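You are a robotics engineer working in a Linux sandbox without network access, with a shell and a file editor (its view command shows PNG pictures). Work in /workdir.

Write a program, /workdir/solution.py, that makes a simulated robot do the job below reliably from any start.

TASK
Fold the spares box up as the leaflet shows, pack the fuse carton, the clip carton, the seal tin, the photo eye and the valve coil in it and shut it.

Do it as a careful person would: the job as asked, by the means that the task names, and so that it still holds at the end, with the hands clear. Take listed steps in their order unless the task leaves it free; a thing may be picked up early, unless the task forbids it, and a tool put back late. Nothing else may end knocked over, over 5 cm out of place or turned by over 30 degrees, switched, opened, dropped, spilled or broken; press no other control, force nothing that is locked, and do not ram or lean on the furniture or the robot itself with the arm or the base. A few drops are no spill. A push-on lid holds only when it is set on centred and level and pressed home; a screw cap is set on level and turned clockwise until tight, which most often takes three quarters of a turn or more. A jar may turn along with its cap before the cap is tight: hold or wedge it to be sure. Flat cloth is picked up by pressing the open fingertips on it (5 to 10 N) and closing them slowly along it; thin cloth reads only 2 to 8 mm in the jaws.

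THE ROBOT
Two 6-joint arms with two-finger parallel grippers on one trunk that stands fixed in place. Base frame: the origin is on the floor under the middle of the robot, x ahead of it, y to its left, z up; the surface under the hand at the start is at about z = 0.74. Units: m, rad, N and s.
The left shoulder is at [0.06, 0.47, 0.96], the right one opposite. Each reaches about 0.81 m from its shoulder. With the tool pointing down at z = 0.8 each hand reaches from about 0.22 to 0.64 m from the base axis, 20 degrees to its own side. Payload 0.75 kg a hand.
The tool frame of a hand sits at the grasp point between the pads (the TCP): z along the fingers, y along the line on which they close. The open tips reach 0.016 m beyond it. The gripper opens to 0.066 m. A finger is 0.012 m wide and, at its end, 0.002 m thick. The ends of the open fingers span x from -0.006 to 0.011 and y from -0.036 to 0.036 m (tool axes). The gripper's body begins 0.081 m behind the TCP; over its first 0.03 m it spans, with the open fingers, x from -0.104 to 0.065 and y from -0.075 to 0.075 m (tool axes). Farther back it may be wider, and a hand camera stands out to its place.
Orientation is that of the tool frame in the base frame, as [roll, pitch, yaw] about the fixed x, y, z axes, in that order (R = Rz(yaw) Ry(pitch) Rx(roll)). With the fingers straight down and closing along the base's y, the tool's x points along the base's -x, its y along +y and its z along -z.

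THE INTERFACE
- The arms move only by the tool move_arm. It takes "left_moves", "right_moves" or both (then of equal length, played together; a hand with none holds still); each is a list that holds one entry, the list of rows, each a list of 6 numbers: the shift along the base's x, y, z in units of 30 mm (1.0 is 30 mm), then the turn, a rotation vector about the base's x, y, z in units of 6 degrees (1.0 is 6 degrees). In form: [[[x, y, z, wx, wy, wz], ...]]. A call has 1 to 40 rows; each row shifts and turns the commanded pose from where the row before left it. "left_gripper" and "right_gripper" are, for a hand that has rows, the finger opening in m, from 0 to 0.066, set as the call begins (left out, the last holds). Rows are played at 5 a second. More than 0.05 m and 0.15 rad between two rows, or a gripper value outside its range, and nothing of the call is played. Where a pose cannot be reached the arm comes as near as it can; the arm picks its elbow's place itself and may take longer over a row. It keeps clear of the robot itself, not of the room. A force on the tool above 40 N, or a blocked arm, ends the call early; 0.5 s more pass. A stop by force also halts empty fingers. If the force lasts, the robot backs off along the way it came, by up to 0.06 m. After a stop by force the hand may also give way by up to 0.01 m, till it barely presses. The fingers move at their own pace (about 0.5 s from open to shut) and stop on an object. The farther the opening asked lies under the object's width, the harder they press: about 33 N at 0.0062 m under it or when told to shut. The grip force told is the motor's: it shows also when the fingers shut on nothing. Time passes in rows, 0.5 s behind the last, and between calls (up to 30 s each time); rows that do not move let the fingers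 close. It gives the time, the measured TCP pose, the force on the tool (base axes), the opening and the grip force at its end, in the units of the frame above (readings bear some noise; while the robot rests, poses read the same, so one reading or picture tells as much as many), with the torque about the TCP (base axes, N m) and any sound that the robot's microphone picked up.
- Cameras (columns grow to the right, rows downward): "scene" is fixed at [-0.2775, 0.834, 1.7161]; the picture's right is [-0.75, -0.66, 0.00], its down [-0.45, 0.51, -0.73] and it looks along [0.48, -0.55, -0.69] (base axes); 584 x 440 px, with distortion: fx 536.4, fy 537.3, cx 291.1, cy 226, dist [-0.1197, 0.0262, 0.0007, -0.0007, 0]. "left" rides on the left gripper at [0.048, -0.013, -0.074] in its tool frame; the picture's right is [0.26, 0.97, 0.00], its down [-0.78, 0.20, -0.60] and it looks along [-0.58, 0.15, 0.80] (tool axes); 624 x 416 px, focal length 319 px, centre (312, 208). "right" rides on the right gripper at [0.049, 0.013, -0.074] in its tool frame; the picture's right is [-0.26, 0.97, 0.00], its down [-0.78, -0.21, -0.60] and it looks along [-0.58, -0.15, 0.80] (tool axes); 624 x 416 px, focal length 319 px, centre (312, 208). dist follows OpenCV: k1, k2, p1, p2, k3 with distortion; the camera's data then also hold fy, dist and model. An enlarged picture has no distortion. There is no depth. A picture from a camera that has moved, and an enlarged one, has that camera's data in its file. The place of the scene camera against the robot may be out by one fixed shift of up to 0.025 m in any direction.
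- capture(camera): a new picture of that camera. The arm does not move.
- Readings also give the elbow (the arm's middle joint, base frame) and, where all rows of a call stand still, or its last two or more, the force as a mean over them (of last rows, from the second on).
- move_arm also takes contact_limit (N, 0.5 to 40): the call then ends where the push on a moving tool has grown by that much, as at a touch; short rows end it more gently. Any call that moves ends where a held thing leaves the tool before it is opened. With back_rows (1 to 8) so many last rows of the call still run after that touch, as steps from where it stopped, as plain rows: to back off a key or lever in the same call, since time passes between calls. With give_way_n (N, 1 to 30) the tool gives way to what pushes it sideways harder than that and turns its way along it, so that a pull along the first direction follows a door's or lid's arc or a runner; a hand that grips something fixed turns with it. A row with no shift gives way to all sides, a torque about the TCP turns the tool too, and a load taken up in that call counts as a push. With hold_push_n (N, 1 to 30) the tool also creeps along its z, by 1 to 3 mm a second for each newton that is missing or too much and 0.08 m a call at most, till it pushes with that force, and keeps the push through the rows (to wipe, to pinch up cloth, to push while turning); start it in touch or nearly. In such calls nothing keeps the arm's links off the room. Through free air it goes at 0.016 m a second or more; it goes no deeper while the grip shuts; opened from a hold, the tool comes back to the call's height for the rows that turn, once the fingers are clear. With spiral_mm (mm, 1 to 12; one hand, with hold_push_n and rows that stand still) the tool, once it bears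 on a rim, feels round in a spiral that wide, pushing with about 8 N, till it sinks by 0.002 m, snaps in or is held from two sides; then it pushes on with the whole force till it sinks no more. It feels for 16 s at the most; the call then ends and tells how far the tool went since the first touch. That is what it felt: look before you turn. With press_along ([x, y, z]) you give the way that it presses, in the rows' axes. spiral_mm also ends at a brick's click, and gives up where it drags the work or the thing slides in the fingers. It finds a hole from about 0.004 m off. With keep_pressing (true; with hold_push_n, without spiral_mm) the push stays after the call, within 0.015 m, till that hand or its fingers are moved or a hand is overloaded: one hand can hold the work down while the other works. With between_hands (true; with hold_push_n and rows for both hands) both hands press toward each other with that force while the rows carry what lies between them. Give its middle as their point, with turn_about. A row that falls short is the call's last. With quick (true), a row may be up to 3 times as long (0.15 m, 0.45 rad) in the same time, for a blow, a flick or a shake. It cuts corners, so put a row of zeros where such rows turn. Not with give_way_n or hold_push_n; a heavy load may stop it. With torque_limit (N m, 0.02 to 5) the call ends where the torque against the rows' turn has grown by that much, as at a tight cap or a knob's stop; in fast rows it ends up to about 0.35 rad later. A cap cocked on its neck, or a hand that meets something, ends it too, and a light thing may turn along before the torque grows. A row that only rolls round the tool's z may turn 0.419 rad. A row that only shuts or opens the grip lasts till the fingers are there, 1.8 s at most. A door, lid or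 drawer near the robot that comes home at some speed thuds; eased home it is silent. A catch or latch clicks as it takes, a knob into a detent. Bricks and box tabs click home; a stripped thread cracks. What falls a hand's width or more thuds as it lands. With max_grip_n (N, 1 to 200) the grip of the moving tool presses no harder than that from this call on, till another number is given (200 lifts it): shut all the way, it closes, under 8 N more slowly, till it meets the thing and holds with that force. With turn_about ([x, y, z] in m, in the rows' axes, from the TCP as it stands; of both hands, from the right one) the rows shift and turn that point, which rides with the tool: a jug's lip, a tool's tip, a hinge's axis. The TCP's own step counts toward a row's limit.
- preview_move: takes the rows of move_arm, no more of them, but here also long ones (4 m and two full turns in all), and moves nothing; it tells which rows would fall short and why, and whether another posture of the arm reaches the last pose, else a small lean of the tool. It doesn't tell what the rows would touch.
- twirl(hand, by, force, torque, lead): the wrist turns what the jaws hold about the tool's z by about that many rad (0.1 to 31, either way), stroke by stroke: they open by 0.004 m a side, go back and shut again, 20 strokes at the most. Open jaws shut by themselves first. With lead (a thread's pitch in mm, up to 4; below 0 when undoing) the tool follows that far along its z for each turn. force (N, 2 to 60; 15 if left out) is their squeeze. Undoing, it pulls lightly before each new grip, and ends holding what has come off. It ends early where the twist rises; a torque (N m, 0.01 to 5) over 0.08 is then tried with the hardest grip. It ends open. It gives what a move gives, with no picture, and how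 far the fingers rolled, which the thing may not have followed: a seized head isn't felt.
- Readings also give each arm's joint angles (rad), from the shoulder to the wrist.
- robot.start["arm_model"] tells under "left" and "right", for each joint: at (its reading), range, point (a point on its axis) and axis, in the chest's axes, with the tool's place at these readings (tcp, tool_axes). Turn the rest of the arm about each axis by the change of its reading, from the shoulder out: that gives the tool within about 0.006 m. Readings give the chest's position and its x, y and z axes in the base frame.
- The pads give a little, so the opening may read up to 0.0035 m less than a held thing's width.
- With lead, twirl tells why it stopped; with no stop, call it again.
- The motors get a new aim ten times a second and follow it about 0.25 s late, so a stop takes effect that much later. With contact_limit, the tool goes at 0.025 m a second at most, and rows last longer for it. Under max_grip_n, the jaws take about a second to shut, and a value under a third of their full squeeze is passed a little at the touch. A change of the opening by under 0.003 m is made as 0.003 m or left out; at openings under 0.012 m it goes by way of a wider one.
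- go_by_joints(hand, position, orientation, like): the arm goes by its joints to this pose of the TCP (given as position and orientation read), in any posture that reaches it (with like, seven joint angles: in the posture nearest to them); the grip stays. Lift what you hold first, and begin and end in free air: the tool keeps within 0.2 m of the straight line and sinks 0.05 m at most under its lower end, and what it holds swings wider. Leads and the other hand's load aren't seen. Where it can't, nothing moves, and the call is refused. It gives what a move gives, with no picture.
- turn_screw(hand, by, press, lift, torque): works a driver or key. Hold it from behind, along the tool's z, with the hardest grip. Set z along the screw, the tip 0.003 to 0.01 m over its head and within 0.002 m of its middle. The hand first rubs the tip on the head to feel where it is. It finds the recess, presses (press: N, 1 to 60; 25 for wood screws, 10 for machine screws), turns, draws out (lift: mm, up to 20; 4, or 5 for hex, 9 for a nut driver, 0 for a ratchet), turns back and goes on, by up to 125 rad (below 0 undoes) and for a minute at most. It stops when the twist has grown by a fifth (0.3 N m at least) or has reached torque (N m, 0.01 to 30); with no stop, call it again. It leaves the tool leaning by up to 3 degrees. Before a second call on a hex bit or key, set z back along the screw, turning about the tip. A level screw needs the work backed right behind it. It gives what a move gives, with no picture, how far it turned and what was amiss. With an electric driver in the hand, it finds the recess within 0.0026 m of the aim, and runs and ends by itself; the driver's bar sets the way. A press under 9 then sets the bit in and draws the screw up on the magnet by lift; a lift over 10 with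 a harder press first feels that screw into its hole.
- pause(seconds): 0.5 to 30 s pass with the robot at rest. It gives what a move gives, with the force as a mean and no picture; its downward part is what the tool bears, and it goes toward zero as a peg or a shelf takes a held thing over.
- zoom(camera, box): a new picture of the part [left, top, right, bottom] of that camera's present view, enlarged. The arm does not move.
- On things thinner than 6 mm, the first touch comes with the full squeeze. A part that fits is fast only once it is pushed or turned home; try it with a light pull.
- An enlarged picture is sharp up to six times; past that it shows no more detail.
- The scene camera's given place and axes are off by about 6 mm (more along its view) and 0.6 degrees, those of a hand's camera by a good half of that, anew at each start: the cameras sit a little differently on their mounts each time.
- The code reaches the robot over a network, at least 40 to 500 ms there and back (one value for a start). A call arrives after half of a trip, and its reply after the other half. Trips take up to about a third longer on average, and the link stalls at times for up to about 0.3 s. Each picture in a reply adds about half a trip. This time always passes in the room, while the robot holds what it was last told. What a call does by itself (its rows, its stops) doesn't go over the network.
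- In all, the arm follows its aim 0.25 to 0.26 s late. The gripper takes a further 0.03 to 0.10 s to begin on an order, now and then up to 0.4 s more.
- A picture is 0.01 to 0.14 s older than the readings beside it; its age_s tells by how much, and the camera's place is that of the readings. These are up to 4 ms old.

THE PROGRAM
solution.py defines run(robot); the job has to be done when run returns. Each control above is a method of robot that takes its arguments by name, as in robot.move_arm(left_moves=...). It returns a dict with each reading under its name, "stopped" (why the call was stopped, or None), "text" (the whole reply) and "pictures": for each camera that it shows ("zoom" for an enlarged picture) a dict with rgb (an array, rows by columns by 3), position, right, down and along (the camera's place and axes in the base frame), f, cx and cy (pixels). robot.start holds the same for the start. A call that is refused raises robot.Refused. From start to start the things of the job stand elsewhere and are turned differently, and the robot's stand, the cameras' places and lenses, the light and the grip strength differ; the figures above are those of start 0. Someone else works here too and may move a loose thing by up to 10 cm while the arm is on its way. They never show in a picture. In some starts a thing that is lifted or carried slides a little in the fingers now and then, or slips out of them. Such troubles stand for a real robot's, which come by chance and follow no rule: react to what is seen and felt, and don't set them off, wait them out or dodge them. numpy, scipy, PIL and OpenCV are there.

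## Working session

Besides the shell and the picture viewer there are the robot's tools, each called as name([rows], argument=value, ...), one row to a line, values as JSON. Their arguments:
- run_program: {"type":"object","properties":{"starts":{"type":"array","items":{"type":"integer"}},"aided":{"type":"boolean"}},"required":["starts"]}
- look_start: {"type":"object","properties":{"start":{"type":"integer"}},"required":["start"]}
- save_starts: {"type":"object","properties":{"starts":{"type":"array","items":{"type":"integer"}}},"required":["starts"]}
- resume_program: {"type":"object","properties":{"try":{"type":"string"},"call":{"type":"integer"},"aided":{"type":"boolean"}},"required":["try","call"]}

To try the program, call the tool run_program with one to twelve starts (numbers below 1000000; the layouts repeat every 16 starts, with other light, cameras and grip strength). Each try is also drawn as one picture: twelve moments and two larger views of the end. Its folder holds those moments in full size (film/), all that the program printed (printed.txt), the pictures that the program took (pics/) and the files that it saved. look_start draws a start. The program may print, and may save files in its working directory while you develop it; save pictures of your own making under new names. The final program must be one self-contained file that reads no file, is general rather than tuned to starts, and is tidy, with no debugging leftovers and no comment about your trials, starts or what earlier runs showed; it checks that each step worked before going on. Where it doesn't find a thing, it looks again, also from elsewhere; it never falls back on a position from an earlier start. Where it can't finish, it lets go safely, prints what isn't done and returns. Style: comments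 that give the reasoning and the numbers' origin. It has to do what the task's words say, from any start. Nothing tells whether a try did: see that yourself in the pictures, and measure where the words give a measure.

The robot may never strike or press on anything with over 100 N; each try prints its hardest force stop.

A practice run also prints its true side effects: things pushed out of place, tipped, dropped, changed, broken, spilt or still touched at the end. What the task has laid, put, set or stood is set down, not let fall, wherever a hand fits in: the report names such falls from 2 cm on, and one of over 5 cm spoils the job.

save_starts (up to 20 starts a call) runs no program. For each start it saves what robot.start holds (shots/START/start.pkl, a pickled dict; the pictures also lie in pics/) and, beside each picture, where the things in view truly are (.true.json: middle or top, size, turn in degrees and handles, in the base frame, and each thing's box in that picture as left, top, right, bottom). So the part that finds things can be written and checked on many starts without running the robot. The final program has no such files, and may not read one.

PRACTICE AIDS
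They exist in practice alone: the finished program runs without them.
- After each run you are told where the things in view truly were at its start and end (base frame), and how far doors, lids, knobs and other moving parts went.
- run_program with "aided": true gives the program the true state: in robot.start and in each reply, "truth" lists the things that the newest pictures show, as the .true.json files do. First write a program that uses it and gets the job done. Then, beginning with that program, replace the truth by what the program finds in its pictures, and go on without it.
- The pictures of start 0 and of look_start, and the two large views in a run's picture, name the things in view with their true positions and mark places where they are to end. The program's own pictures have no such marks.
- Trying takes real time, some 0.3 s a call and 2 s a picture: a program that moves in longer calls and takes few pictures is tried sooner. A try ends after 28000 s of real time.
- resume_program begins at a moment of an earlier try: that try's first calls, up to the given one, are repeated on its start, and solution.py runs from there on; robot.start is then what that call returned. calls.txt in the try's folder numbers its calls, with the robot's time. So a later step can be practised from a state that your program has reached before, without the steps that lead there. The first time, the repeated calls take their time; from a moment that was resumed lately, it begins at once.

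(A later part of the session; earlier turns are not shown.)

```bash
cd /workdir
cat > solution.py <<'E'
import numpy as np, pickle, os, sys, time
def run(robot):
    def show(n,r): print(n,r['clock'],r['left_position'],r['left_orientation'],r['left_force'],r['left_joint angles'],r['stopped'])
    show('start',robot.start)
    Z=[0]*6
    for i in range(2): show('zero',robot.move_arm(left_moves=[[Z]]))
    show('x+60',robot.move_arm(left_moves=[[[1,0,0,0,0,0]]*2]))
    for i in range(2): show('zero',robot.move_arm(left_moves=[[Z]]))
    show('x-60',robot.move_arm(left_moves=[[[-1,0,0,0,0,0]]*2]))
    show('z-90',robot.move_arm(left_moves=[[[0,0,-1,0,0,0]]*3]))
    show('zero',robot.move_arm(left_moves=[[Z]*3]))
    for i in range(5): show('z+2',robot.move_arm(left_moves=[[[0,0,2/30,0,0,0]]]))
    for i in range(5): show('y+2',robot.move_arm(left_moves=[[[0,2/30,0,0,0,0]]]))
    for i in range(5): show('y-2',robot.move_arm(left_moves=[[[0,-2/30,0,0,0,0]]]))
    show('wz+30',robot.move_arm(left_moves=[[[0,0,0,0,0,1]]*5]))
    show('wz-30',robot.move_arm(left_moves=[[[0,0,0,0,0,-1]]*5]))
    r=robot.move_arm(left_moves=[[[0,0,-0.5,0,0,0]]*14],contact_limit=6,left_gripper=0.0); show('touch',r); print(r['text'][:300])
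    show('zero',robot.move_arm(left_moves=[[Z]*3]))
    for i in range(6): show('z-3',robot.move_arm(left_moves=[[[0,0,-0.1,0,0,0],Z,Z]]))
    show('z+60',robot.move_arm(left_moves=[[[0,0,1,0,0,0]]*2]))
E
```

```text
(no output)
```

run_program(starts=[0], aided=true)

```text
start 0: the program ran to its end; ended at 37 s after 34 calls; force stops 0; side effects: none; picture: runs/004_start0/film.png
truly, at the start (base frame, m): spares box middle [0.369, 0.076, 0.741], turned -27.0 degrees; fuse carton middle [0.448, -0.277, 0.75], turned 168.0 degrees; spares box inside top [0.37, 0.077, 0.743], turned -27.0 degrees; clip carton middle [0.494, 0.445, 0.75], turned -136.0 degrees; seal tin middle [0.476, -0.349, 0.749], turned 14.0 degrees; photo eye middle [0.54, -0.206, 0.75], turned -29.0 degrees; valve coil middle [0.296, 0.437, 0.751], turned -29.0 degrees; spares box back wall middle [0.418, 0.172, 0.741], turned to -0.0 degrees (shut 90.0, open 0.0); spares box left back ear middle [0.308, 0.228, 0.741], turned to 0.0 degrees (shut 90.0, open 0.0); spares box lid middle [0.465, 0.264, 0.741], turned to 0.0 degrees (shut 90.0, open 0.0); spares box left side middle [0.259, 0.132, 0.741], turned to 0.0 degrees (shut 90.0, open 0.0); spares box left lid wing middle [0.367, 0.318, 0.741], turned to 0.0 degrees (shut 90.0, open 0.0); spares box right back ear middle [0.527, 0.116, 0.741], turned to 0.0 degrees (shut 90.0, open 0.0); spares box inner wall middle [0.292, -0.073, 0.741], turned to -0.0 degrees (shut 90.0, open 0.0); spares box wall top middle [0.306, -0.047, 0.741], turned to -0.0 degrees (shut 90.0, open 0.0); spares box front wall middle [0.319, -0.02, 0.741], turned to -0.0 degrees (shut 90.0, open 0.0)
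truly, at the end (base frame, m): spares box middle [0.371, 0.073, 0.742], turned -27.0 degrees; fuse carton middle [0.448, -0.277, 0.75], turned 168.0 degrees; spares box inside top [0.372, 0.075, 0.743], turned -27.0 degrees; clip carton middle [0.494, 0.445, 0.75], turned -136.0 degrees; seal tin middle [0.476, -0.349, 0.749], turned 14.0 degrees; photo eye middle [0.54, -0.206, 0.75], turned -29.0 degrees; valve coil middle [0.296, 0.437, 0.751], turned -29.0 degrees; spares box back wall middle [0.421, 0.17, 0.742], turned to 0.0 degrees (shut 90.0, open 0.0); spares box left back ear middle [0.311, 0.225, 0.742], turned to 0.0 degrees (shut 90.0, open 0.0); spares box lid middle [0.468, 0.261, 0.741], turned to -0.0 degrees (shut 90.0, open 0.0); spares box left side middle [0.262, 0.13, 0.742], turned to 0.0 degrees (shut 90.0, open 0.0); spares box left lid wing middle [0.369, 0.316, 0.742], turned to 0.0 degrees (shut 90.0, open 0.0); spares box right back ear middle [0.53, 0.113, 0.742], turned to 0.0 degrees (shut 90.0, open 0.0); spares box right lid wing middle [0.569, 0.213, 0.742], turned to 0.0 degrees (shut 90.0, open 0.0); spares box right side middle [0.481, 0.017, 0.742], turned to 0.0 degrees (shut 90.0, open 0.0); spares box front wall middle [0.322, -0.023, 0.742], turned to 0.0 degrees (shut 90.0, open 0.0)
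truly, parts that move: spares box back wall turns from 90 (shut) to 0 (open) degrees: -0 at the start, -0 to -0 on the way, 0 at the end; spares box left back ear turns from 90 (shut) to 0 (open) degrees: 0 at the start, 0 to 0 on the way, 0 at the end; spares box lid turns from 90 (shut) to 0 (open) degrees: 0 at the start, 0 to 0 on the way, -0 at the end; spares box left side turns from 90 (shut) to 0 (open) degrees: 0 at the start, 0 to 0 on the way, 0 at the end; spares box left lid wing turns from 90 (shut) to 0 (open) degrees: 0 at the start, 0 to 0 on the way, 0 at the end; spares box right back ear turns from 90 (shut) to 0 (open) degrees: 0 at the start, 0 to 0 on the way, 0 at the end; spares box inner wall turns from 90 (shut) to 0 (open) degrees: -0 at the start, -0 to -0 on the way, -0 at the end; spares box wall top turns from 90 (shut) to 0 (open) degrees: -0 at the start, -0 to -0 on the way, -0 at the end
one
y-2 15.6 [0.3721, 0.1958, 0.8824] [3.123, -0.025, 3.138] [-1.3, -0.3, -2.9] [0.721, 0.342, 0.0, 1.717, 0.002, 1.115, 0.716] None
y-2 16.3 [0.3725, 0.1949, 0.8836] [3.123, -0.023, 3.14] [-0.9, 0.8, -2.5] [0.721, 0.342, 0.0, 1.714, 0.002, 1.117, 0.717] None
y-2 17.1 [0.3723, 0.1931, 0.8845] [3.124, -0.021, 3.138] [-1.6, 1.7, -1.9] [0.724, 0.342, 0.0, 1.709, 0.002, 1.117, 0.721] None
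y-2 17.8 [0.3721, 0.1911, 0.8857] [3.128, -0.017, 3.14] [-1.8, 1.8, -1.2] [0.728, 0.342, 0.0, 1.703, 0.002, 1.119, 0.724] None
y-2 18.6 [0.3724, 0.1881, 0.8876] [3.131, -0.014, 3.14] [-4.0, 3.8, -1.4] [0.735, 0.342, 0.0, 1.698, 0.002, 1.121, 0.73] None
wz+30 20.1 [0.3717, 0.1866, 0.8882] [3.126, -0.005, -2.632] [-1.7, 2.6, 0.1] [0.738, 0.342, 0.0, 1.695, 0.0, 1.122, 1.248] None
wz-30 21.7 [0.3718, 0.1865, 0.8882] [3.129, -0.012, 3.14] [-0.1, 0.1, 1.0] [0.738, 0.342, 0.0, 1.695, 0.0, 1.122, 0.735] None
touch 27.9 [0.3747, 0.1844, 0.7606] [3.14, -0.004, 3.136] [-1.2, 1.1, 1.5] [0.737, 0.592, 0.0, 1.778, 0.003, 0.775, 0.73] stopped in row 10 (left hand): the force on the tool changed by as much as was asked; the commanded pose now lies on the row's line, as far along as the tool got
clock: 27.9
left_position: [0.3747, 0.1844, 0.7606]
left_orientation: [3.14, -0.004, 3.136]
left_force: [-1.2, 1.1, 1.5]
left_torque: [-0.05, -0.13, -0.05]
left_gripper_width: 0.0
left_grip_force: 25.5
left_joint angles: [0.737, 0.592, 0.0, 1.778, 0.003, 0.775, 0.73]
left_elbow: [0.2209, 0.324, 1.17
zero 29.1 [0.3747, 0.1844, 0.7607] [3.14, -0.004, 3.136] [-0.5, 0.5, -0.4] [0.737, 0.592, 0.0, 1.778, 0.003, 0.775, 0.728] None
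z-3 30.3 [0.3747, 0.1844, 0.7606] [3.14, -0.004, 3.136] [-2.4, 1.5, 4.2] [0.737, 0.592, 0.0, 1.778, 0.003, 0.775, 0.728] None
z-3 31.4 [0.3751, 0.1841, 0.7606] [-3.142, -0.004, 3.136] [-3.2, 1.4, 10.0] [0.737, 0.593, 0.0, 1.778, 0.003, 0.773, 0.726] None
z-3 32.6 [0.3755, 0.1837, 0.7605] [-3.14, 0.0, 3.134] [-5.7, 4.3, 15.4] [0.737, 0.593, 0.0, 1.778, 0.003, 0.77, 0.726] None
z-3 33.7 [0.3762, 0.1831, 0.7606] [-3.136, 0.002, 3.133] [-6.8, 5.4, 21.2] [0.737, 0.593, 0.0, 1.778, 0.003, 0.766, 0.724] None
z-3 34.9 [0.3766, 0.1827, 0.7606] [-3.134, 0.003, 3.132] [-9.5, 8.3, 26.9] [0.737, 0.593, 0.0, 1.778, 0.003, 0.764, 0.724] None
z-3 36.0 [0.3775, 0.182, 0.7605] [-3.131, 0.009, 3.133] [-10.1, 9.7, 31.3] [0.735, 0.593, 0.0, 1.777, 0.003, 0.757, 0.723] None
z+60 37.0 [0.3716, 0.1877, 0.7927] [3.128, -0.019, 3.133] [1.0, -1.6, -3.4] [0.735, 0.518, 0.0, 1.777, 0.003, 0.869, 0.723] None
```

```bash
cd /workdir; head -20 runs/004_start0/printed.txt
```

```text
start 0.0 [0.3735, 0.1853, 0.9673] [3.131, -0.01, 3.14] [-0.1, -0.1, -0.8] [0.737, 0.26, 0.0, 1.539, 0.0, 1.36, 0.733] None
zero 0.8 [0.3735, 0.1854, 0.9673] [3.131, -0.012, 3.14] [-0.6, 0.1, -0.3] [0.737, 0.26, 0.0, 1.539, 0.0, 1.36, 0.733] None
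zero 1.5 [0.3735, 0.1854, 0.9673] [3.131, -0.012, 3.14] [-0.6, 0.8, -0.9] [0.737, 0.26, 0.0, 1.539, 0.0, 1.36, 0.733] None
x+60 2.5 [0.4327, 0.1861, 0.9694] [3.133, -0.012, -3.141] [-6.2, 3.4, -1.6] [0.651, 0.412, 0.0, 1.299, 0.0, 1.447, 0.649] None
zero 3.2 [0.4332, 0.1857, 0.9698] [3.133, -0.012, -3.141] [-5.5, 4.2, -1.6] [0.651, 0.414, 0.0, 1.295, 0.0, 1.449, 0.649] None
zero 4.0 [0.4332, 0.1856, 0.9698] [3.133, -0.012, -3.141] [-5.1, 4.2, -2.2] [0.651, 0.414, 0.0, 1.293, 0.0, 1.449, 0.649] None
x-60 4.9 [0.3735, 0.1848, 0.9651] [3.121, -0.023, 3.136] [5.7, -5.3, -0.2] [0.738, 0.272, 0.0, 1.529, 0.002, 1.374, 0.731] None
z-90 6.1 [0.3727, 0.186, 0.8855] [3.136, -0.007, 3.138] [1.4, -0.6, 1.6] [0.737, 0.346, 0.0, 1.702, 0.002, 1.105, 0.731] None
zero 7.3 [0.373, 0.1856, 0.8848] [3.138, -0.005, 3.138] [1.7, 0.1, 2.0] [0.737, 0.346, 0.0, 1.702, 0.002, 1.101, 0.731] None
z+2 8.0 [0.373, 0.1857, 0.8845] [3.136, -0.007, 3.138] [-1.2, 0.8, 1.2] [0.737, 0.346, 0.0, 1.703, 0.002, 1.101, 0.731] None
z+2 8.8 [0.3729, 0.1858, 0.8845] [3.136, -0.007, 3.138] [-1.7, 0.8, 1.1] [0.737, 0.346, 0.0, 1.703, 0.002, 1.101, 0.731] None
z+2 9.5 [0.3722, 0.1865, 0.8842] [3.135, -0.009, 3.138] [-1.6, 0.3, 0.1] [0.737, 0.346, 0.0, 1.703, 0.002, 1.105, 0.731] None
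z+2 10.3 [0.3714, 0.1872, 0.8844] [3.131, -0.014, 3.138] [-0.3, 0.7, -1.1] [0.737, 0.346, 0.0, 1.702, 0.002, 1.11, 0.731] None
z+2 11.0 [0.371, 0.1877, 0.8848] [3.128, -0.017, 3.138] [-2.5, 2.4, -1.0] [0.737, 0.346, 0.0, 1.7, 0.002, 1.119, 0.731] None
y+2 11.8 [0.3714, 0.1878, 0.885] [3.128, -0.017, 3.138] [-0.4, -0.1, -0.6] [0.737, 0.346, 0.0, 1.7, 0.002, 1.119, 0.731] None
y+2 12.6 [0.3725, 0.1889, 0.8852] [3.128, -0.017, 3.138] [1.4, -1.9, -1.3] [0.731, 0.346, 0.0, 1.7, 0.002, 1.119, 0.728] None
y+2 13.3 [0.3725, 0.1915, 0.8839] [3.124, -0.021, 3.138] [4.5, -4.2, -0.1] [0.728, 0.346, 0.0, 1.703, 0.002, 1.119, 0.723] None
y+2 14.1 [0.3723, 0.1945, 0.8824] [3.121, -0.025, 3.138] [5.0, -3.9, -1.5] [0.723, 0.346, 0.0, 1.71, 0.002, 1.119, 0.717] None
y+2 14.8 [0.3721, 0.1958, 0.882] [3.121, -0.025, 3.138] [5.4, -4.1, -0.5] [0.721, 0.344, 0.0, 1.716, 0.002, 1.115, 0.716] None
y-2 15.6 [0.3721, 0.1958, 0.8824] [3.123, -0.025, 3.138] [-1.3, -0.3, -2.9] [0.721, 0.342, 0.0, 1.717, 0.002, 1.115, 0.716] None
```

```bash
cd /workdir; mkdir -p lib; cat > lib/kin.py <<'E'
import numpy as np
from scipy.spatial.transform import Rotation as Rot
JOINTS=[0,1,3,4,5,6]
def rotv(v):
    v=np.asarray(v,float); a=np.sqrt(v@v)
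    if a<1e-12: return np.eye(3)
    x,y,z=v/a; K=np.array([[0,-z,y],[z,0,-x],[-y,x,0]])
    return np.eye(3)+np.sin(a)*K+(1-np.cos(a))*K@K
def logr(R): return Rot.from_matrix(R).as_rotvec()
def unit(v): v=np.asarray(v,float); return v/np.linalg.norm(v)
def pose(R,p):
    T=np.eye(4);T[:3,:3]=R;T[:3,3]=p;return T
def inv(T): return pose(T[:3,:3].T,-T[:3,:3].T@T[:3,3])
def apply(T,X): return np.asarray(X)@T[:3,:3].T+T[:3,3]
def read_pose(r,h): return pose(Rot.from_euler('xyz',r[h+'_orientation']).as_matrix(),r[h+'_position'])
def read_q(r,h): return np.array(r[h+'_joint angles'])[JOINTS]
class Chain:
    def __init__(s,start,h):
        m=start['arm_model'][h]; c=np.array([0,0,start['chest position'][2]])
        s.at=np.array(m['at'])[JOINTS]; s.lim=np.array(m['range'])[JOINTS]
        s.pt=np.array(m['point'])[JOINTS]+c; ax=np.array(m['axis'])[JOINTS]; s.ax=ax/np.linalg.norm(ax,axis=1)[:,None]
        s.T0=pose(Rot.from_matrix(np.array(m['tool_axes']).T).as_matrix(),np.array(m['tcp'])+c)
    def fk(s,q,full=False):
        R=np.eye(3);p=np.zeros(3);P=[];A=[]
        for j in range(6):
            P.append(R@s.pt[j]+p);A.append(R@s.ax[j])
            Rj=rotv(s.ax[j]*(q[j]-s.at[j])); p=p+R@(s.pt[j]-Rj@s.pt[j]); R=R@Rj
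        T=pose(R,p)@s.T0
        return (T,np.array(P),np.array(A)) if full else T
    def jac(s,q):
        T,P,A=s.fk(q,True); return T,np.vstack([np.cross(A,T[:3,3]-P).T,A.T])
    def ik(s,T,q,it=40):
        q=np.array(q,float)
        for _ in range(it):
            F,J=s.jac(q); e=np.r_[T[:3,3]-F[:3,3],logr(T[:3,:3]@F[:3,:3].T)]
            if np.abs(e).max()<2e-5: return q,True
            d=np.linalg.solve(J.T@J+1e-5*np.eye(6),J.T@e); d*=min(1,0.4/np.abs(d).max())
            q=np.clip(q+d,s.lim[:,0],s.lim[:,1])
        return q,False
def tool(z,y):
    z=unit(z); y=np.asarray(y,float); y=unit(y-(y@z)*z); return np.stack([np.cross(y,z),y,z],1)
def row(A,B): return list(np.r_[(B[:3,3]-A[:3,3])/0.03,np.degrees(logr(B[:3,:3]@A[:3,:3].T))/6])
E
cat > solution.py <<'E'
import sys; sys.path.insert(0,'/workdir')
from lib.kin import *
import pickle
def run(robot):
    out=[]; rng=np.random.default_rng(1)
    C={h:Chain(robot.start,h) for h in ['left','right']}
    cmd={h:read_pose(robot.start,h) for h in C}; q={h:read_q(robot.start,h) for h in C}
    def goq(h,q1):
        n=int(np.abs(q1-q[h]).max()/0.06)+2; rows=[]
        for i in range(1,n+1):
            T=C[h].fk(q[h]+(q1-q[h])*i/n); rows.append(row(cmd[h],T)); cmd[h]=T
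        q[h]=q1; rows.append([0]*6)
        for k in range(0,len(rows),40): r=robot.move_arm(**{h+'_moves':[rows[k:k+40]]})
        if r['stopped']: print(r['stopped'])
        return r
    box=[t for t in robot.start['truth'] if t['name']=='spares box'][0]['centre']
    park=lambda h:C[h].ik(pose(tool([0,0,-1],[0,1,0]),[0.36,0.4 if h=='left' else -0.4,1.0]),C[h].at)[0]
    for h in C: goq(h,park(h))
    for h,sg in [('left',1),('right',-1)]:
        n=0
        while n<26:
            p=np.array([rng.uniform(0.28,0.45),box[1]+0.05+rng.uniform(-0.15,0.15),rng.uniform(0.82,0.98)])
            az=np.arctan2(p[1]-sg*0.47,p[0]-0.06)+rng.uniform(-1.3,1.3); t=rng.uniform(0,0.9)
            z=[np.sin(t)*np.cos(az),np.sin(t)*np.sin(az),-np.cos(t)]; ya=rng.uniform(-np.pi,np.pi)
            T=pose(tool(z,[np.cos(ya),np.sin(ya),0]),p)
            q1,ok=C[h].ik(T,C[h].at)
            if not ok or q1[2]<0.5 or abs(q1[5])>2.6 or q1[4]<0.3: continue
            cp=apply(T,[0.048,-sg*0.013,-0.074]); al=T[:3,:3]@[-0.58,sg*0.15,0.8]
            if al[2]>-0.6: continue
            hit=cp+al*(0.74-cp[2])/al[2]
            if abs(hit[0]-box[0])>0.10 or abs(hit[1]-box[1]-0.06)>0.2: continue
            r=goq(h,q1); c=robot.capture(camera=h); n+=1
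            out.append(dict(h=h,r=r,pic=c['pictures'][h],qc=q1,c={k:v for k,v in c.items() if k!='pictures'}))
        goq(h,park(h))
    pickle.dump((robot.start,out),open('out.pkl','wb'))
E
```

```text
(no output)
```

run_program(starts=[2,11], aided=true)

```text
start 2: the program ran to its end; ended at 415 s after 125 calls; force stops 0; side effects: none; picture: runs/005_start2/film.png
truly, at the start (base frame, m): spares box middle [0.397, -0.009, 0.741], turned 2.0 degrees; fuse carton middle [0.383, -0.287, 0.75], turned -97.0 degrees; spares box inside top [0.397, -0.008, 0.743], turned 2.0 degrees; clip carton middle [0.562, 0.375, 0.75], turned 79.0 degrees; seal tin middle [0.538, -0.311, 0.749], turned -177.0 degrees; photo eye middle [0.584, -0.224, 0.75], turned 178.0 degrees; valve coil middle [0.451, 0.382, 0.751], turned 46.0 degrees; spares box left front ear middle [0.279, -0.122, 0.741], turned to -0.0 degrees (shut 90.0, open 0.0); spares box wall top middle [0.403, -0.147, 0.741], turned to -0.0 degrees (shut 90.0, open 0.0); spares box front wall middle [0.402, -0.117, 0.741], turned to -0.0 degrees (shut 90.0, open 0.0); spares box inner wall middle [0.404, -0.177, 0.741], turned to -0.0 degrees (shut 90.0, open 0.0); spares box left back ear middle [0.27, 0.093, 0.741], turned to 0.0 degrees (shut 90.0, open 0.0); spares box left side middle [0.274, -0.014, 0.741], turned to 0.0 degrees (shut 90.0, open 0.0); spares box back wall middle [0.393, 0.099, 0.741], turned to -0.0 degrees (shut 90.0, open 0.0); spares box left lid wing middle [0.276, 0.2, 0.741], turned to 0.0 degrees (shut 90.0, open 0.0); spares box lid middle [0.388, 0.202, 0.741], turned to 0.0 degrees (shut 90.0, open 0.0)
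truly, at the end (base frame, m): spares box middle [0.397, -0.009, 0.741], turned 2.0 degrees; fuse carton middle [0.383, -0.287, 0.75], turned -97.0 degrees; spares box inside top [0.397, -0.008, 0.743], turned 2.0 degrees; clip carton middle [0.562, 0.375, 0.75], turned 79.0 degrees; seal tin middle [0.538, -0.311, 0.749], turned -177.0 degrees; photo eye middle [0.584, -0.224, 0.75], turned 178.0 degrees; valve coil middle [0.451, 0.382, 0.751], turned 46.0 degrees; spares box lid flap middle [0.384, 0.3, 0.741], turned to 0.0 degrees (shut 90.0, open 0.0); spares box lid middle [0.388, 0.202, 0.741], turned to 0.0 degrees (shut 90.0, open 0.0); spares box inner wall middle [0.404, -0.177, 0.741], turned to -0.0 degrees (shut 90.0, open 0.0); spares box wall top middle [0.403, -0.147, 0.741], turned to -0.0 degrees (shut 90.0, open 0.0); spares box front wall middle [0.402, -0.117, 0.741], turned to -0.0 degrees (shut 90.0, open 0.0); spares box left front ear middle [0.279, -0.122, 0.741], turned to -0.0 degrees (shut 90.0, open 0.0); spares box back wall middle [0.393, 0.099, 0.741], turned to -0.0 degrees (shut 90.0, open 0.0); spares box left back ear middle [0.27, 0.093, 0.741], turned to 0.0 degrees (shut 90.0, open 0.0); spares box right front ear middle [0.525, -0.111, 0.741], turned to -0.0 degrees (shut 90.0, open 0.0)
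truly, parts that move: spares box left front ear turns from 90 (shut) to 0 (open) degrees: -0 at the start, -0 to -0 on the way, -0 at the end; spares box wall top turns from 90 (shut) to 0 (open) degrees: -0 at the start, -0 to -0 on the way, -0 at the end; spares box front wall turns from 90 (shut) to 0 (open) degrees: -0 at the start, -0 to -0 on the way, -0 at the end; spares box inner wall turns from 90 (shut) to 0 (open) degrees: -0 at the start, -0 to -0 on the way, -0 at the end; spares box left back ear turns from 90 (shut) to 0 (open) degrees: 0 at the start, 0 to 0 on the way, 0 at the end; spares box left side turns from 90 (shut) to 0 (open) degrees: 0 at the start, 0 to 0 on the way, 0 at the end; spares box back wall turns from 90 (shut) to 0 (open) degrees: -0 at the start, -0 to -0 on the way, -0 at the end; spares box left lid wing turns from 90 (shut) to 0 (open) degrees: 0 at the start, 0 to 0 on the way, 0 at the end

start 11: the program ran to its end; ended at 508 s after 131 calls; force stops 0; side effects: none; picture: runs/005_start11/film.png
truly, at the start (base frame, m): spares box middle [0.346, -0.123, 0.741], turned -7.0 degrees; fuse carton middle [0.276, -0.375, 0.75], turned 173.0 degrees; spares box inside top [0.346, -0.121, 0.743], turned -7.0 degrees; clip carton middle [0.503, 0.367, 0.75], turned 153.0 degrees; seal tin middle [0.36, -0.444, 0.749], turned 49.0 degrees; photo eye middle [0.474, -0.428, 0.75], turned -69.0 degrees; valve coil middle [0.455, 0.28, 0.751], turned -75.0 degrees; spares box back wall middle [0.36, -0.016, 0.741], turned to -0.0 degrees (shut 90.0, open 0.0); spares box lid middle [0.373, 0.087, 0.741], turned to 0.0 degrees (shut 90.0, open 0.0); spares box left back ear middle [0.238, -0.001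, 0.741], turned to 0.0 degrees (shut 90.0, open 0.0); spares box left lid wing middle [0.262, 0.104, 0.741], turned to 0.0 degrees (shut 90.0, open 0.0); spares box inner wall middle [0.325, -0.289, 0.741], turned to -0.0 degrees (shut 90.0, open 0.0); spares box wall top middle [0.329, -0.26, 0.741], turned to -0.0 degrees (shut 90.0, open 0.0); spares box right back ear middle [0.482, -0.032, 0.741], turned to 0.0 degrees (shut 90.0, open 0.0); spares box right front ear middle [0.455, -0.245, 0.741], turned to -0.0 degrees (shut 90.0, open 0.0); spares box right lid wing middle [0.485, 0.076, 0.741], turned to 0.0 degrees (shut 90.0, open 0.0)
truly, at the end (base frame, m): spares box middle [0.346, -0.123, 0.741], turned -7.0 degrees; fuse carton middle [0.276, -0.375, 0.75], turned 173.0 degrees; spares box inside top [0.346, -0.121, 0.743], turned -7.0 degrees; clip carton middle [0.503, 0.367, 0.75], turned 153.0 degrees; seal tin middle [0.36, -0.444, 0.749], turned 49.0 degrees; photo eye middle [0.474, -0.428, 0.75], turned -69.0 degrees; valve coil middle [0.455, 0.28, 0.751], turned -75.0 degrees; spares box inner wall middle [0.325, -0.289, 0.741], turned to -0.0 degrees (shut 90.0, open 0.0); spares box wall top middle [0.329, -0.26, 0.741], turned to -0.0 degrees (shut 90.0, open 0.0); spares box front wall middle [0.333, -0.23, 0.741], turned to -0.0 degrees (shut 90.0, open 0.0); spares box right front ear middle [0.455, -0.245, 0.741], turned to -0.0 degrees (shut 90.0, open 0.0); spares box lid flap middle [0.385, 0.184, 0.741], turned to 0.0 degrees (shut 90.0, open 0.0); spares box left front ear middle [0.211, -0.214, 0.741], turned to -0.0 degrees (shut 90.0, open 0.0); spares box right side middle [0.468, -0.139, 0.741], turned to 0.0 degrees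 (shut 90.0, open 0.0); spares box left side middle [0.224, -0.108, 0.741], turned to 0.0 degrees (shut 90.0, open 0.0); spares box left lid wing middle [0.262, 0.104, 0.741], turned to 0.0 degrees (shut 90.0, open 0.0)
truly, parts that move: spares box back wall turns from 90 (shut) to 0 (open) degrees: -0 at the start, -0 to -0 on the way, -0 at the end; spares box lid turns from 90 (shut) to 0 (open) degrees: 0 at the start, 0 to 0 on the way, 0 at the end; spares box left back ear turns from 90 (shut) to 0 (open) degrees: 0 at the start, 0 to 0 on the way, 0 at the end; spares box left lid wing turns from 90 (shut) to 0 (open) degrees: 0 at the start, 0 to 0 on the way, 0 at the end; spares box inner wall turns from 90 (shut) to 0 (open) degrees: -0 at the start, -0 to -0 on the way, -0 at the end; spares box wall top turns from 90 (shut) to 0 (open) degrees: -0 at the start, -0 to -0 on the way, -0 at the end; spares box right back ear turns from 90 (shut) to 0 (open) degrees: 0 at the start, 0 to 0 on the way, 0 at the end; spares box right front ear turns from 90 (shut) to 0 (open) degrees: -0 at the start, -0 to -0 on the way, -0 at the end
```

```bash
cd /workdir; cat > lib/boxm.py <<'E'
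import numpy as np, cv2
from lib.kin import *
TABLE=0.74; HALF_T=0.0015
def _mm(p): return np.array(p,float)/1000
def _sym(half): return half+[(-x,y) for x,y in half[::-1]]
# name: (parent, point on hinge, hinge axis, outline)
PANELS={
 'base':(None,(0,0),(1,0),_sym([(96.4,-81.6),(96.4,81.6)])),
 'front':('base',(0,-81.6),(-1,0),_sym([(98,-134.7),(98,-81.6)])),
 'top':('front',(0,-134.7),(-1,0),_sym([(94.2,-141.5),(94.2,-134.7)])),
 'inner':('top',(0,-141.5),(-1,0),_sym([(36,-192.8),(37.5,-195.8),(69.5,-195.8),(71,-192.8),(91.3,-192.8),(94.2,-141.5)])),
 'back':('base',(0,81.6),(1,0),_sym([(96.6,81.6),(96.6,134.5)])),
 'lid':('back',(0,134.5),(1,0),_sym([(92,134.5),(92,287.6)])),
 'flap':('lid',(0,287.6),(1,0),_sym([(87,287.6),(75.6,332)])),
}
for _s,_n in((1,'R'),(-1,'L')):
    _f=lambda P:[(_s*x,y) for x,y in P][::_s]
    PANELS['side'+_n]=('base',(_s*96.4,0),(0,-_s),_f([(96.4,-78.2),(150,-78.2),(150,78.2),(96.4,78.2)]))
    PANELS['fear'+_n]=('side'+_n,(0,-78.2),(-1,0),_f([(99.5,-138.2),(138,-138.2),(148,-118),(148,-78.2),(99.5,-78.2)]))
    PANELS['bear'+_n]=('side'+_n,(0,78.2),(1,0),_f([(99.5,78.2),(148,78.2),(148,118),(138,138.2),(99.5,138.2)]))
    PANELS['wing'+_n]=('lid',(_s*92,0),(0,-_s),_f([(92,139),(96,140.5),(110,147),(125,165),(137,189.7),(137,263),(92,279.5)]))
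HINGES=[n for n in PANELS if n!='base']
def panel_frames(ang):
    F={'base':np.eye(4)}
    for n in HINGES:
        par,pt,ax,_=PANELS[n]; p=np.r_[_mm(pt),HALF_T]; R=rotv(np.r_[ax,0]*np.radians(ang.get(n,0)))
        F[n]=F[par]@pose(R,p-R@p)
    return F
def box_pose(x,y,yaw,z=TABLE): return pose(rotv([0,0,yaw]),[x,y,z])
def cam_pose(p): return pose(Rot.from_matrix(np.stack([p['right'],p['down'],p['along']],1)).as_matrix(),p['position'])
def project(p,Xc):
    x=Xc[...,0]/Xc[...,2];y=Xc[...,1]/Xc[...,2]
    if 'dist' in p:
        k1,k2,p1,p2,k3=p['dist'];r=np.minimum(x*x+y*y,1.5);g=1+r*(k1+r*(k2+r*k3))
        x,y=x*g+2*p1*x*y+p2*(r+2*x*x),y*g+p1*(r+2*y*y)+2*p2*x*y
    return np.stack([p['f']*x+p['cx']-0.5,p.get('fy',p['f'])*y+p['cy']-0.5],-1)
def draw(p,Tcb,ang={},col=(0,255,0),im=None,S=1):
    im=cv2.resize(p['rgb'],None,fx=S,fy=S,interpolation=cv2.INTER_CUBIC) if im is None else im
    F=panel_frames(ang)
    for n,(_,_,_,o) in PANELS.items():
        X=apply(Tcb@F[n],np.c_[_mm(o),np.full(len(o),2*HALF_T)])
        for a,b in zip(X,np.roll(X,-1,0)):
            L=a+(b-a)*np.linspace(0,1,12)[:,None]; L=L[L[:,2]>0.02]
            if len(L)>1: cv2.polylines(im,[np.round(((project(p,L)+.5)*S-.5)*8).astype(np.int32)],False,col,1,cv2.LINE_AA,3)
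    return im
def sheet(ims,cols,fn,scale=1):
    h=max(i.shape[0] for i in ims);w=max(i.shape[1] for i in ims)
    W=np.zeros((h*-(-len(ims)//cols),w*cols,3),np.uint8)
    for k,i in enumerate(ims): W[k//cols*h:k//cols*h+i.shape[0],k%cols*w:k%cols*w+i.shape[1]]=i
    if scale!=1: W=cv2.resize(W,None,fx=scale,fy=scale,interpolation=cv2.INTER_AREA)
    cv2.imwrite(fn,W[...,::-1])
E
cat > dev/v1.py <<'E'
import sys; sys.path.insert(0,'/workdir')
from lib.boxm import *
import pickle,json
st,out=pickle.load(open('runs/005_start2/out.pkl','rb'))
B=box_pose(*json.load(open('dev/start_poses.json'))[2])
sheet([draw(o['pic'],inv(cam_pose(o['pic']))@B) for o in out[0:6]+out[26:29]],3,'/tmp/a.png',0.8)
for o in out[:3]+out[26:28]:
    print(np.round(inv(read_pose(o['r'],o['h']))@cam_pose(o['pic']),4)[:3].ravel())
    C=Chain(st,o['h']); print(np.round(1000*(C.fk(read_q(o['r'],o['h']))[:3,3]-o['r'][o['h']+'_position']),1), np.round(read_q(o['r'],o['h'])-o['qc'],3))
E
python3 dev/v1.py
```

```text
[ 2.537e-01 -7.767e-01 -5.765e-01  4.890e-02  9.673e-01  2.036e-01
  1.514e-01 -1.340e-02 -2.000e-04 -5.960e-01  8.030e-01 -7.460e-02]
[ 0.1 -0.2 -0.2] [-0.008 -0.009 -0.     0.032  0.035 -0.034]
[ 2.557e-01 -7.749e-01 -5.780e-01  4.860e-02  9.668e-01  2.046e-01
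  1.533e-01 -1.360e-02 -5.000e-04 -5.980e-01  8.015e-01 -7.430e-02]
[-0.1  0.   0.3] [-0.005  0.019 -0.003  0.012  0.038 -0.008]
[ 2.547e-01 -7.769e-01 -5.759e-01  4.800e-02  9.670e-01  2.040e-01
  1.524e-01 -1.210e-02 -9.000e-04 -5.957e-01  8.032e-01 -7.410e-02]
[ 0.2  0.5 -0.3] [ 0.006 -0.015  0.02  -0.017  0.002  0.007]
[-2.577e-01 -7.757e-01 -5.761e-01  4.830e-02  9.662e-01 -2.065e-01
 -1.540e-01  1.190e-02  5.000e-04 -5.963e-01  8.028e-01 -7.420e-02]
[ 0.6 -0.1  0.6] [-0.002 -0.014  0.02   0.003  0.    -0.004]
[-2.560e-01 -7.757e-01 -5.769e-01  4.920e-02  9.667e-01 -2.055e-01
 -1.526e-01  1.340e-02 -2.000e-04 -5.968e-01  8.024e-01 -7.350e-02]
[-0.  0. -0.] [-0.009  0.01  -0.02   0.032  0.036 -0.022]
```

View /tmp/a.png

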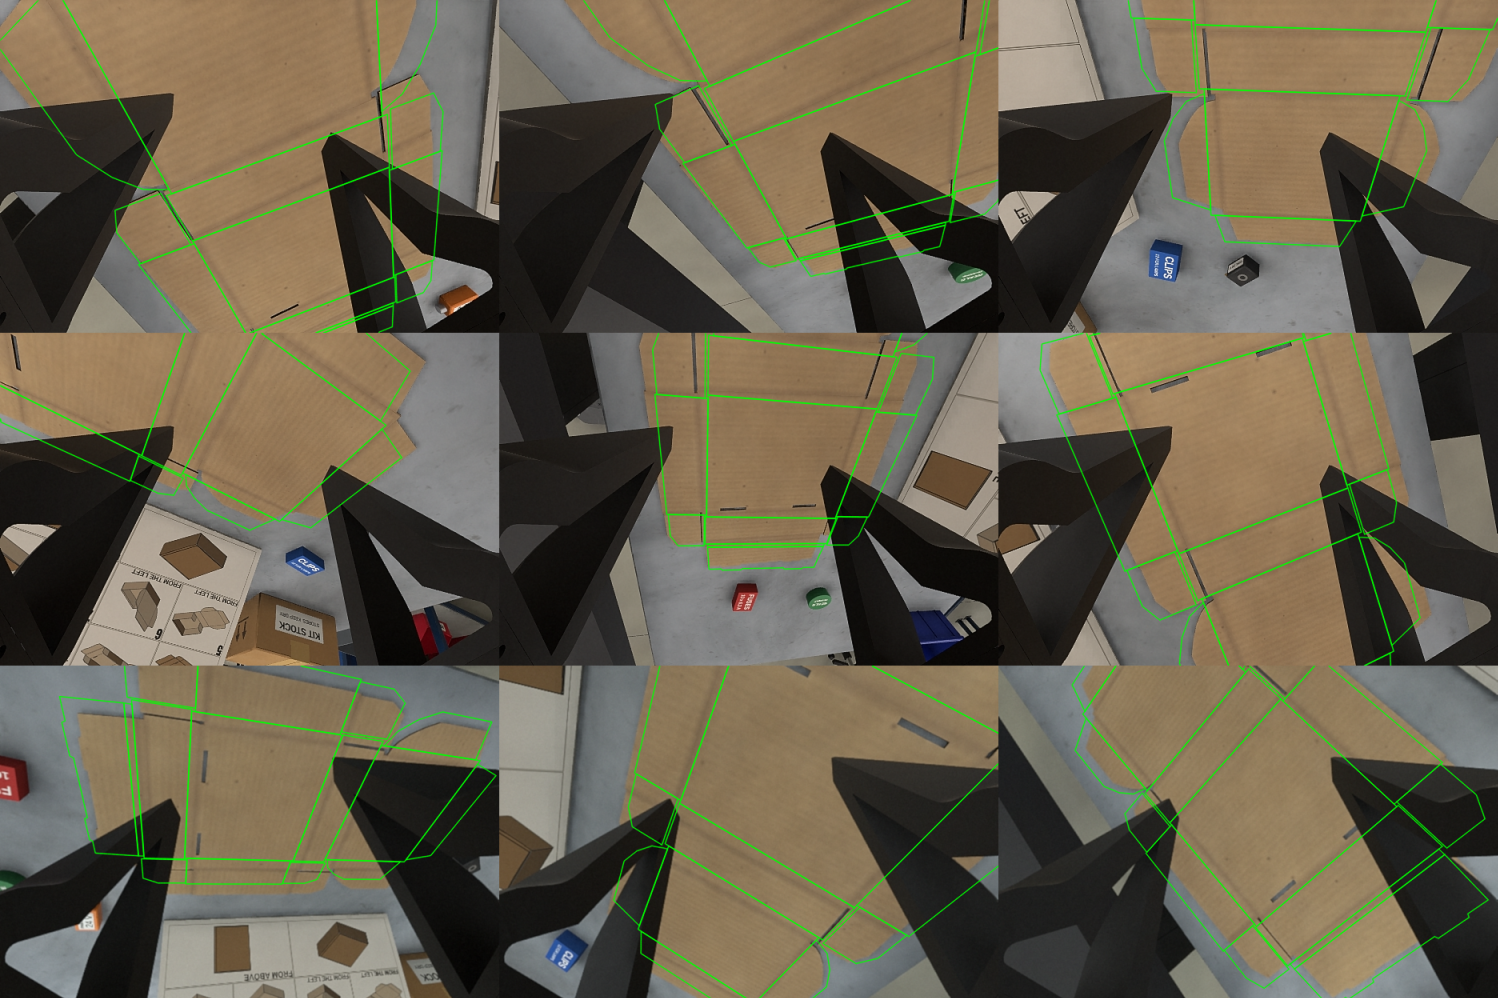

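```bash
cd /workdir; cat > lib/fit0.py <<'E'
from lib.boxm import *
from scipy.ndimage import map_coordinates
def _samples(step=0.005):
    P=[];N=[];names=[]
    polys={n:_mm(v[3]) for n,v in PANELS.items()}
    for n,o in polys.items():
        for a,b in zip(o,np.roll(o,-1,0)):
            L=np.linalg.norm(b-a)
            if L<0.008: continue
            k=max(1,int((L-0.004)/step)); t=(0.002+(np.arange(k)+.5)/k*(L-0.004))/L; nn=np.array([(b-a)[1],-(b-a)[0]])/L
            for p in a+(b-a)*t[:,None]:
                if any(cv2.pointPolygonTest((q*1000).astype(np.float32),tuple((p+nn*d)*1000),False)>=0 for m,q in polys.items() for d in (0.001,0.005)): continue
                P.append(p);N.append(nn)
    return np.array(P),np.array(N)
from lib.boxm import _mm
SP,SN=_samples()
def feats(p):
    im=cv2.GaussianBlur(p['rgb'].astype(np.float32),(0,0),0.7)
    return im[...,0]-im[...,2],im.mean(2),(im[...,0]-im[...,2])/(im.sum(2)+20)
def match(p,F,Tcb,rng):
    c=inv(Tcb)[:3,3]; z=np.where(((c[:2]-SP)*SN).sum(1)>0,0.0,0.003)
    X=np.c_[SP,z]; Xc=apply(Tcb,X); uv=project(p,Xc)
    t=project(p,apply(Tcb,X+np.c_[-SN[:,1],SN[:,0],0*z]*1e-3))-uv; n=np.c_[t[:,1],-t[:,0]]; n/=np.linalg.norm(n,axis=1)[:,None]
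    o=project(p,apply(Tcb,X+np.c_[SN,0*z]*1e-3))-uv; n*=np.sign((n*o).sum(1))[:,None]
    H,W=F[0].shape; ok=(Xc[:,2]>0.03)&(uv[:,0]>3)&(uv[:,1]>3)&(uv[:,0]<W-4)&(uv[:,1]<H-4)
    X,uv,n=X[ok],uv[ok],n[ok]
    s=np.arange(-rng-6,rng+6.1,1.0); G=uv[:,None]+n[:,None]*s[None,:,None]
    rb,lum,ch=[map_coordinates(f,[G[...,1],G[...,0]],order=1,mode='nearest') for f in F]
    card=ch>0.12; ref=np.median(lum[card]) if card.any() else 100
    card&=lum>0.35*ref; tab=(ch<0.06)&(lum>0.5*ref)
    K=len(s); idx=np.arange(6,K-6)
    good=card[:,idx-4]&card[:,idx-6]&tab[:,idx+4]&tab[:,idx+6]
    g=(rb[:,idx-1]-rb[:,idx+1])*good; b=np.argmax(g*(1-0.3*np.abs(s[idx])/rng),1); i=np.arange(len(b)); val=g[i,b]>6
    k=idx[b]; hi=ch[i,k-4];lo=ch[i,k+4]
    w=np.stack([np.clip((ch[i,k+d]-lo)/(hi-lo+1e-6),0,1) for d in range(-3,4)],1).sum(1)
    off=s[k]-3.5+w
    return X[val],(uv+n*off[:,None])[val],n[val],ok.sum()
def step(v): return pose(rotv(v[3:]),v[:3])
def fit_cam(p,Tcb,prior=(0.015,0.06)):
    from scipy.optimize import least_squares
    F=feats(p); v=np.zeros(6)
    for rng,sc in [(40,8),(25,4),(12,2),(6,1),(4,0.7)]:
        X,uv,n,tot=match(p,F,step(v)@Tcb,rng)
        f=lambda v:np.r_[((project(p,apply(step(v)@Tcb,X))-uv)*n).sum(1)/sc,v[:3]/prior[0],v[3:]/prior[1]]
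        R=least_squares(f,v,loss='cauchy'); v=R.x
    r=f(v)[:-6]*sc; cov=np.linalg.inv(R.jac.T@R.jac)
    return step(v)@Tcb,dict(X=X,uv=uv,n=n,r=r,tot=tot,sd=np.sqrt(np.diag(cov)))
E
cat > dev/v2.py <<'E'
import sys; sys.path.insert(0,'/workdir')
from lib.fit0 import *
import pickle,json
for S in [2,11]:
    st,out=pickle.load(open(f'runs/005_start{S}/out.pkl','rb'))
    B=box_pose(*json.load(open('dev/start_poses.json'))[S]); res=[]
    for o in out:
        Tc=cam_pose(o['pic']); T,i=fit_cam(o['pic'],inv(Tc)@B); true=B@inv(T)
        tcp=read_pose(o['r'],o['h']); D=true@inv(Tc); tt=D@tcp
        res.append(dict(h=o['h'],q=read_q(o['r'],o['h']),qc=o['qc'],tcp=tcp,cam=Tc,true=true,info=i,f=o['r'][o['h']+'_force'],pic={k:v for k,v in o['pic'].items() if k!='rgb'}))
        if S==2: print(o['h'][0],len(i['r']),'%.2f'%np.median(np.abs(i['r'])),'dp',np.round(1000*(tt-tcp)[:3,3],1),'dr',np.round(np.degrees(logr(D[:3,:3])),1),'tool',np.round(np.degrees(tcp[:3,:3].T@logr(D[:3,:3])),1),'sd',np.round(i['sd'][:3].max()*1000,1))
    pickle.dump((st,B,res),open(f'dev/cal{S}.pkl','wb'))
E
python3 dev/v2.py
```

```text
l 90 0.15 dp [ 0.8 -6.1  6.3] dr [ 0.5 -2.3 -3.2] tool [-2.5  1.1  2.9] sd 0.8
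l 93 0.11 dp [ 0.1 -3.5  2.6] dr [ 0.4 -3.1 -2.5] tool [-2.2  2.   2.7] sd 1.5
l 115 0.17 dp [ 3.  -7.5  4.1] dr [ 1.2 -2.3 -1.7] tool [ 1.8 -1.5  2. ] sd 1.4
l 103 0.12 dp [  0.  -12.5   5.5] dr [ 1.  -2.4 -2. ] tool [ 0.1 -2.4  2.2] sd 2.0
l 130 0.09 dp [-1.  -5.7  4.7] dr [ 0.6 -3.3 -1.9] tool [-3.3  0.7  1.8] sd 1.1
l 94 0.12 dp [ 2.2 -4.7 -1.2] dr [ 1.5 -2.4 -0.9] tool [ 0.7 -2.5  1.5] sd 0.7
l 132 0.10 dp [ 0.  -0.8  3.7] dr [ 1.2 -3.2 -1.9] tool [-1.   2.3  3. ] sd 1.1
l 122 0.12 dp [ 0.2 -6.8  4.9] dr [ 1.1 -2.6 -2.1] tool [ 1.4 -1.4  2.9] sd 1.2
l 57 0.08 dp [ 2.3 -2.8  3.7] dr [ 0.5 -3.2 -1.4] tool [-0.6  3.2  1.3] sd 9.3
l 163 0.12 dp [ -0.6 -11.8   4.1] dr [ 0.1 -2.8 -1.5] tool [ 2.6 -0.8  1.7] sd 0.8
l 57 0.08 dp [ -1.9 -14.3   9.3] dr [-0.1 -1.8 -2.5] tool [1.1 0.4 2.9] sd 3.2
l 67 0.14 dp [ 0.2 -4.7  3. ] dr [ 1.4 -3.3 -2.1] tool [ 2.9 -0.2  3. ] sd 4.4
l 92 0.14 dp [ 2.1 -8.8  3.4] dr [ 0.9 -2.4 -2.2] tool [ 2.1 -1.4  2.3] sd 0.9
l 140 0.24 dp [-2.3 -7.6  2.5] dr [ 1.  -3.3 -1.7] tool [ 0.4 -2.9  2.5] sd 1.0
l 60 0.12 dp [-1.4 -9.7  4.9] dr [-0.2 -1.8 -3.3] tool [-2.1  1.5  2.7] sd 4.3
l 139 0.13 dp [  0.3 -10.6   4. ] dr [ 0.3 -2.8 -1.8] tool [ 2.6 -0.8  2. ] sd 0.9
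l 66 0.07 dp [ 0.8 -8.1  5.4] dr [ 0.  -2.3 -2.7] tool [-1.5  2.4  2.1] sd 2.2
l 68 0.10 dp [-3.3 -2.2  0.2] dr [ 2.2 -2.3 -1.9] tool [-0.2 -1.9  3.2] sd 2.3
l 80 0.07 dp [-1.7 -5.6  3.8] dr [ 0.8 -3.1 -2.1] tool [-2.9 -0.   2.5] sd 4.0
l 60 0.09 dp [-1.6 -5.2  0.6] dr [ 1.2 -3.3 -1.4] tool [-0.8 -3.2  1.9] sd 2.4
l 87 0.10 dp [-4.6 -9.5  4. ] dr [ 0.2 -3.  -2.3] tool [ 1.9 -1.4  3. ] sd 1.0
l 60 0.09 dp [-0.5  2.6 -5.2] dr [ 1.3 -2.3 -2.2] tool [-2.  -0.7  2.8] sd 13.5
l 115 0.12 dp [-2.7 -7.   4. ] dr [ 0.6 -3.1 -1.6] tool [ 1.6 -1.4  2.8] sd 1.5
l 53 0.08 dp [-1.2  0.1  4.5] dr [ 0.2 -2.1 -2.5] tool [ 0.2 -0.5  3.2] sd 10.7
l 117 0.18 dp [-7.3 -7.4  3.3] dr [ 0.9 -3.4 -2.4] tool [ 0.6 -1.9  3.7] sd 0.8
l 108 0.08 dp [ -5.5 -10.1   8.7] dr [ 0.2 -2.9 -2.5] tool [-2.   2.8  1.7] sd 0.8
r 184 0.13 dp [-0.8 -8.5  3.8] dr [-0.5  3.2 -0.3] tool [-1.   3.   0.8] sd 0.5
r 81 0.12 dp [  2.8 -10.6   2. ] dr [-1.3  2.9 -1.2] tool [-3.3 -0.7  0.5] sd 1.7
r 144 0.13 dp [ 1.7 -4.7  5.1] dr [0.5 2.3 0.1] tool [ 1.7 -0.6  1.4] sd 0.9
r 144 0.13 dp [ 0.9 -8.9  4.5] dr [-0.3  3.1  0.3] tool [-1.7  2.6  0.7] sd 0.8
r 83 0.09 dp [ -0.5 -10.6   1.2] dr [-1.2  2.7 -1.3] tool [1.6 2.5 1.2] sd 1.6
r 108 0.15 dp [  4.3 -12.9   0.7] dr [-1.7  2.9 -0.9] tool [-3.   1.7  0.7] sd 0.7
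r 135 0.10 dp [  3.5 -10.7   2.7] dr [-1.3  2.7 -1.7] tool [-3.1 -0.8  1.3] sd 0.4
r 110 0.12 dp [ 0.1 -8.4  4.2] dr [-0.3  3.   0.2] tool [2.7 1.4 0.3] sd 1.1
r 77 0.06 dp [ 1.7 -3.1  8.3] dr [ 1.4  2.3 -0.1] tool [1.9 1.6 1.2] sd 1.7
r 80 0.07 dp [ 0.5 -3.   9. ] dr [1.  2.5 0.3] tool [1.7 2.  0.4] sd 2.0
r 87 0.07 dp [  5.5 -11.3  -1.1] dr [-1.5  2.8 -2.4] tool [-3.2 -2.4 -0.1] sd 2.0
r 104 0.11 dp [  5.7 -11.6  -0.2] dr [-1.   2.6 -1.2] tool [-1.6 -2.   1.8] sd 1.2
r 136 0.12 dp [ 4.8 -1.9  8.6] dr [ 2.4  1.5 -0.3] tool [-0.3  2.2  1.8] sd 0.6
r 73 0.12 dp [  8.5 -14.7  -2.9] dr [-1.5  2.3 -1.7] tool [-2.9 -0.5  1.5] sd 1.6
r 66 0.10 dp [-1.  -5.3  3.8] dr [-0.4  2.7 -0.3] tool [2.6 0.6 0.7] sd 2.1
r 74 0.06 dp [-2.1 -3.5  4.2] dr [-0.6  2.8  0.4] tool [2.8 0.5 0. ] sd 5.0
r 82 0.14 dp [  5.9 -11.2   2.8] dr [0.4 3.5 1.4] tool [-3.1  2.1  0. ] sd 1.7
r 46 0.06 dp [ 3.3 -8.8  0.5] dr [-0.5  2.9 -1.7] tool [2.5 0.4 2.4] sd 3.1
r 63 0.10 dp [-0.3 -7.2  4.5] dr [-0.2  3.  -0.7] tool [2.  2.2 0.9] sd 2.0
r 72 0.08 dp [  3.2 -11.4  -2.2] dr [-1.8  2.3 -2.2] tool [-3.5 -0.9 -0.2] sd 2.7
r 87 0.11 dp [-0.8 -8.7  3.4] dr [-0.6  3.  -1. ] tool [0.9 3.  0.9] sd 1.2
r 68 0.07 dp [ 5.8 -6.4 11.3] dr [ 2.5  2.2 -0. ] tool [-1.7  2.8  0.9] sd 2.4
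r 127 0.13 dp [  3.8 -11.4   2.6] dr [-1.5  3.1 -0.8] tool [-3.5  0.4  0.5] sd 0.7
r 105 0.13 dp [  1.3 -10.7   0.9] dr [-0.9  2.8 -0.8] tool [1.2 2.4 1.4] sd 1.3
r 132 0.12 dp [ 0.3 -9.8  3.7] dr [-0.8  3.2 -0.1] tool [0.4 3.3 0.1] sd 0.7
r 133 0.10 dp [ 11.3 -15.5  -0. ] dr [-1.6  1.7 -2.8] tool [-3.1  0.6  1.8] sd 0.8
```

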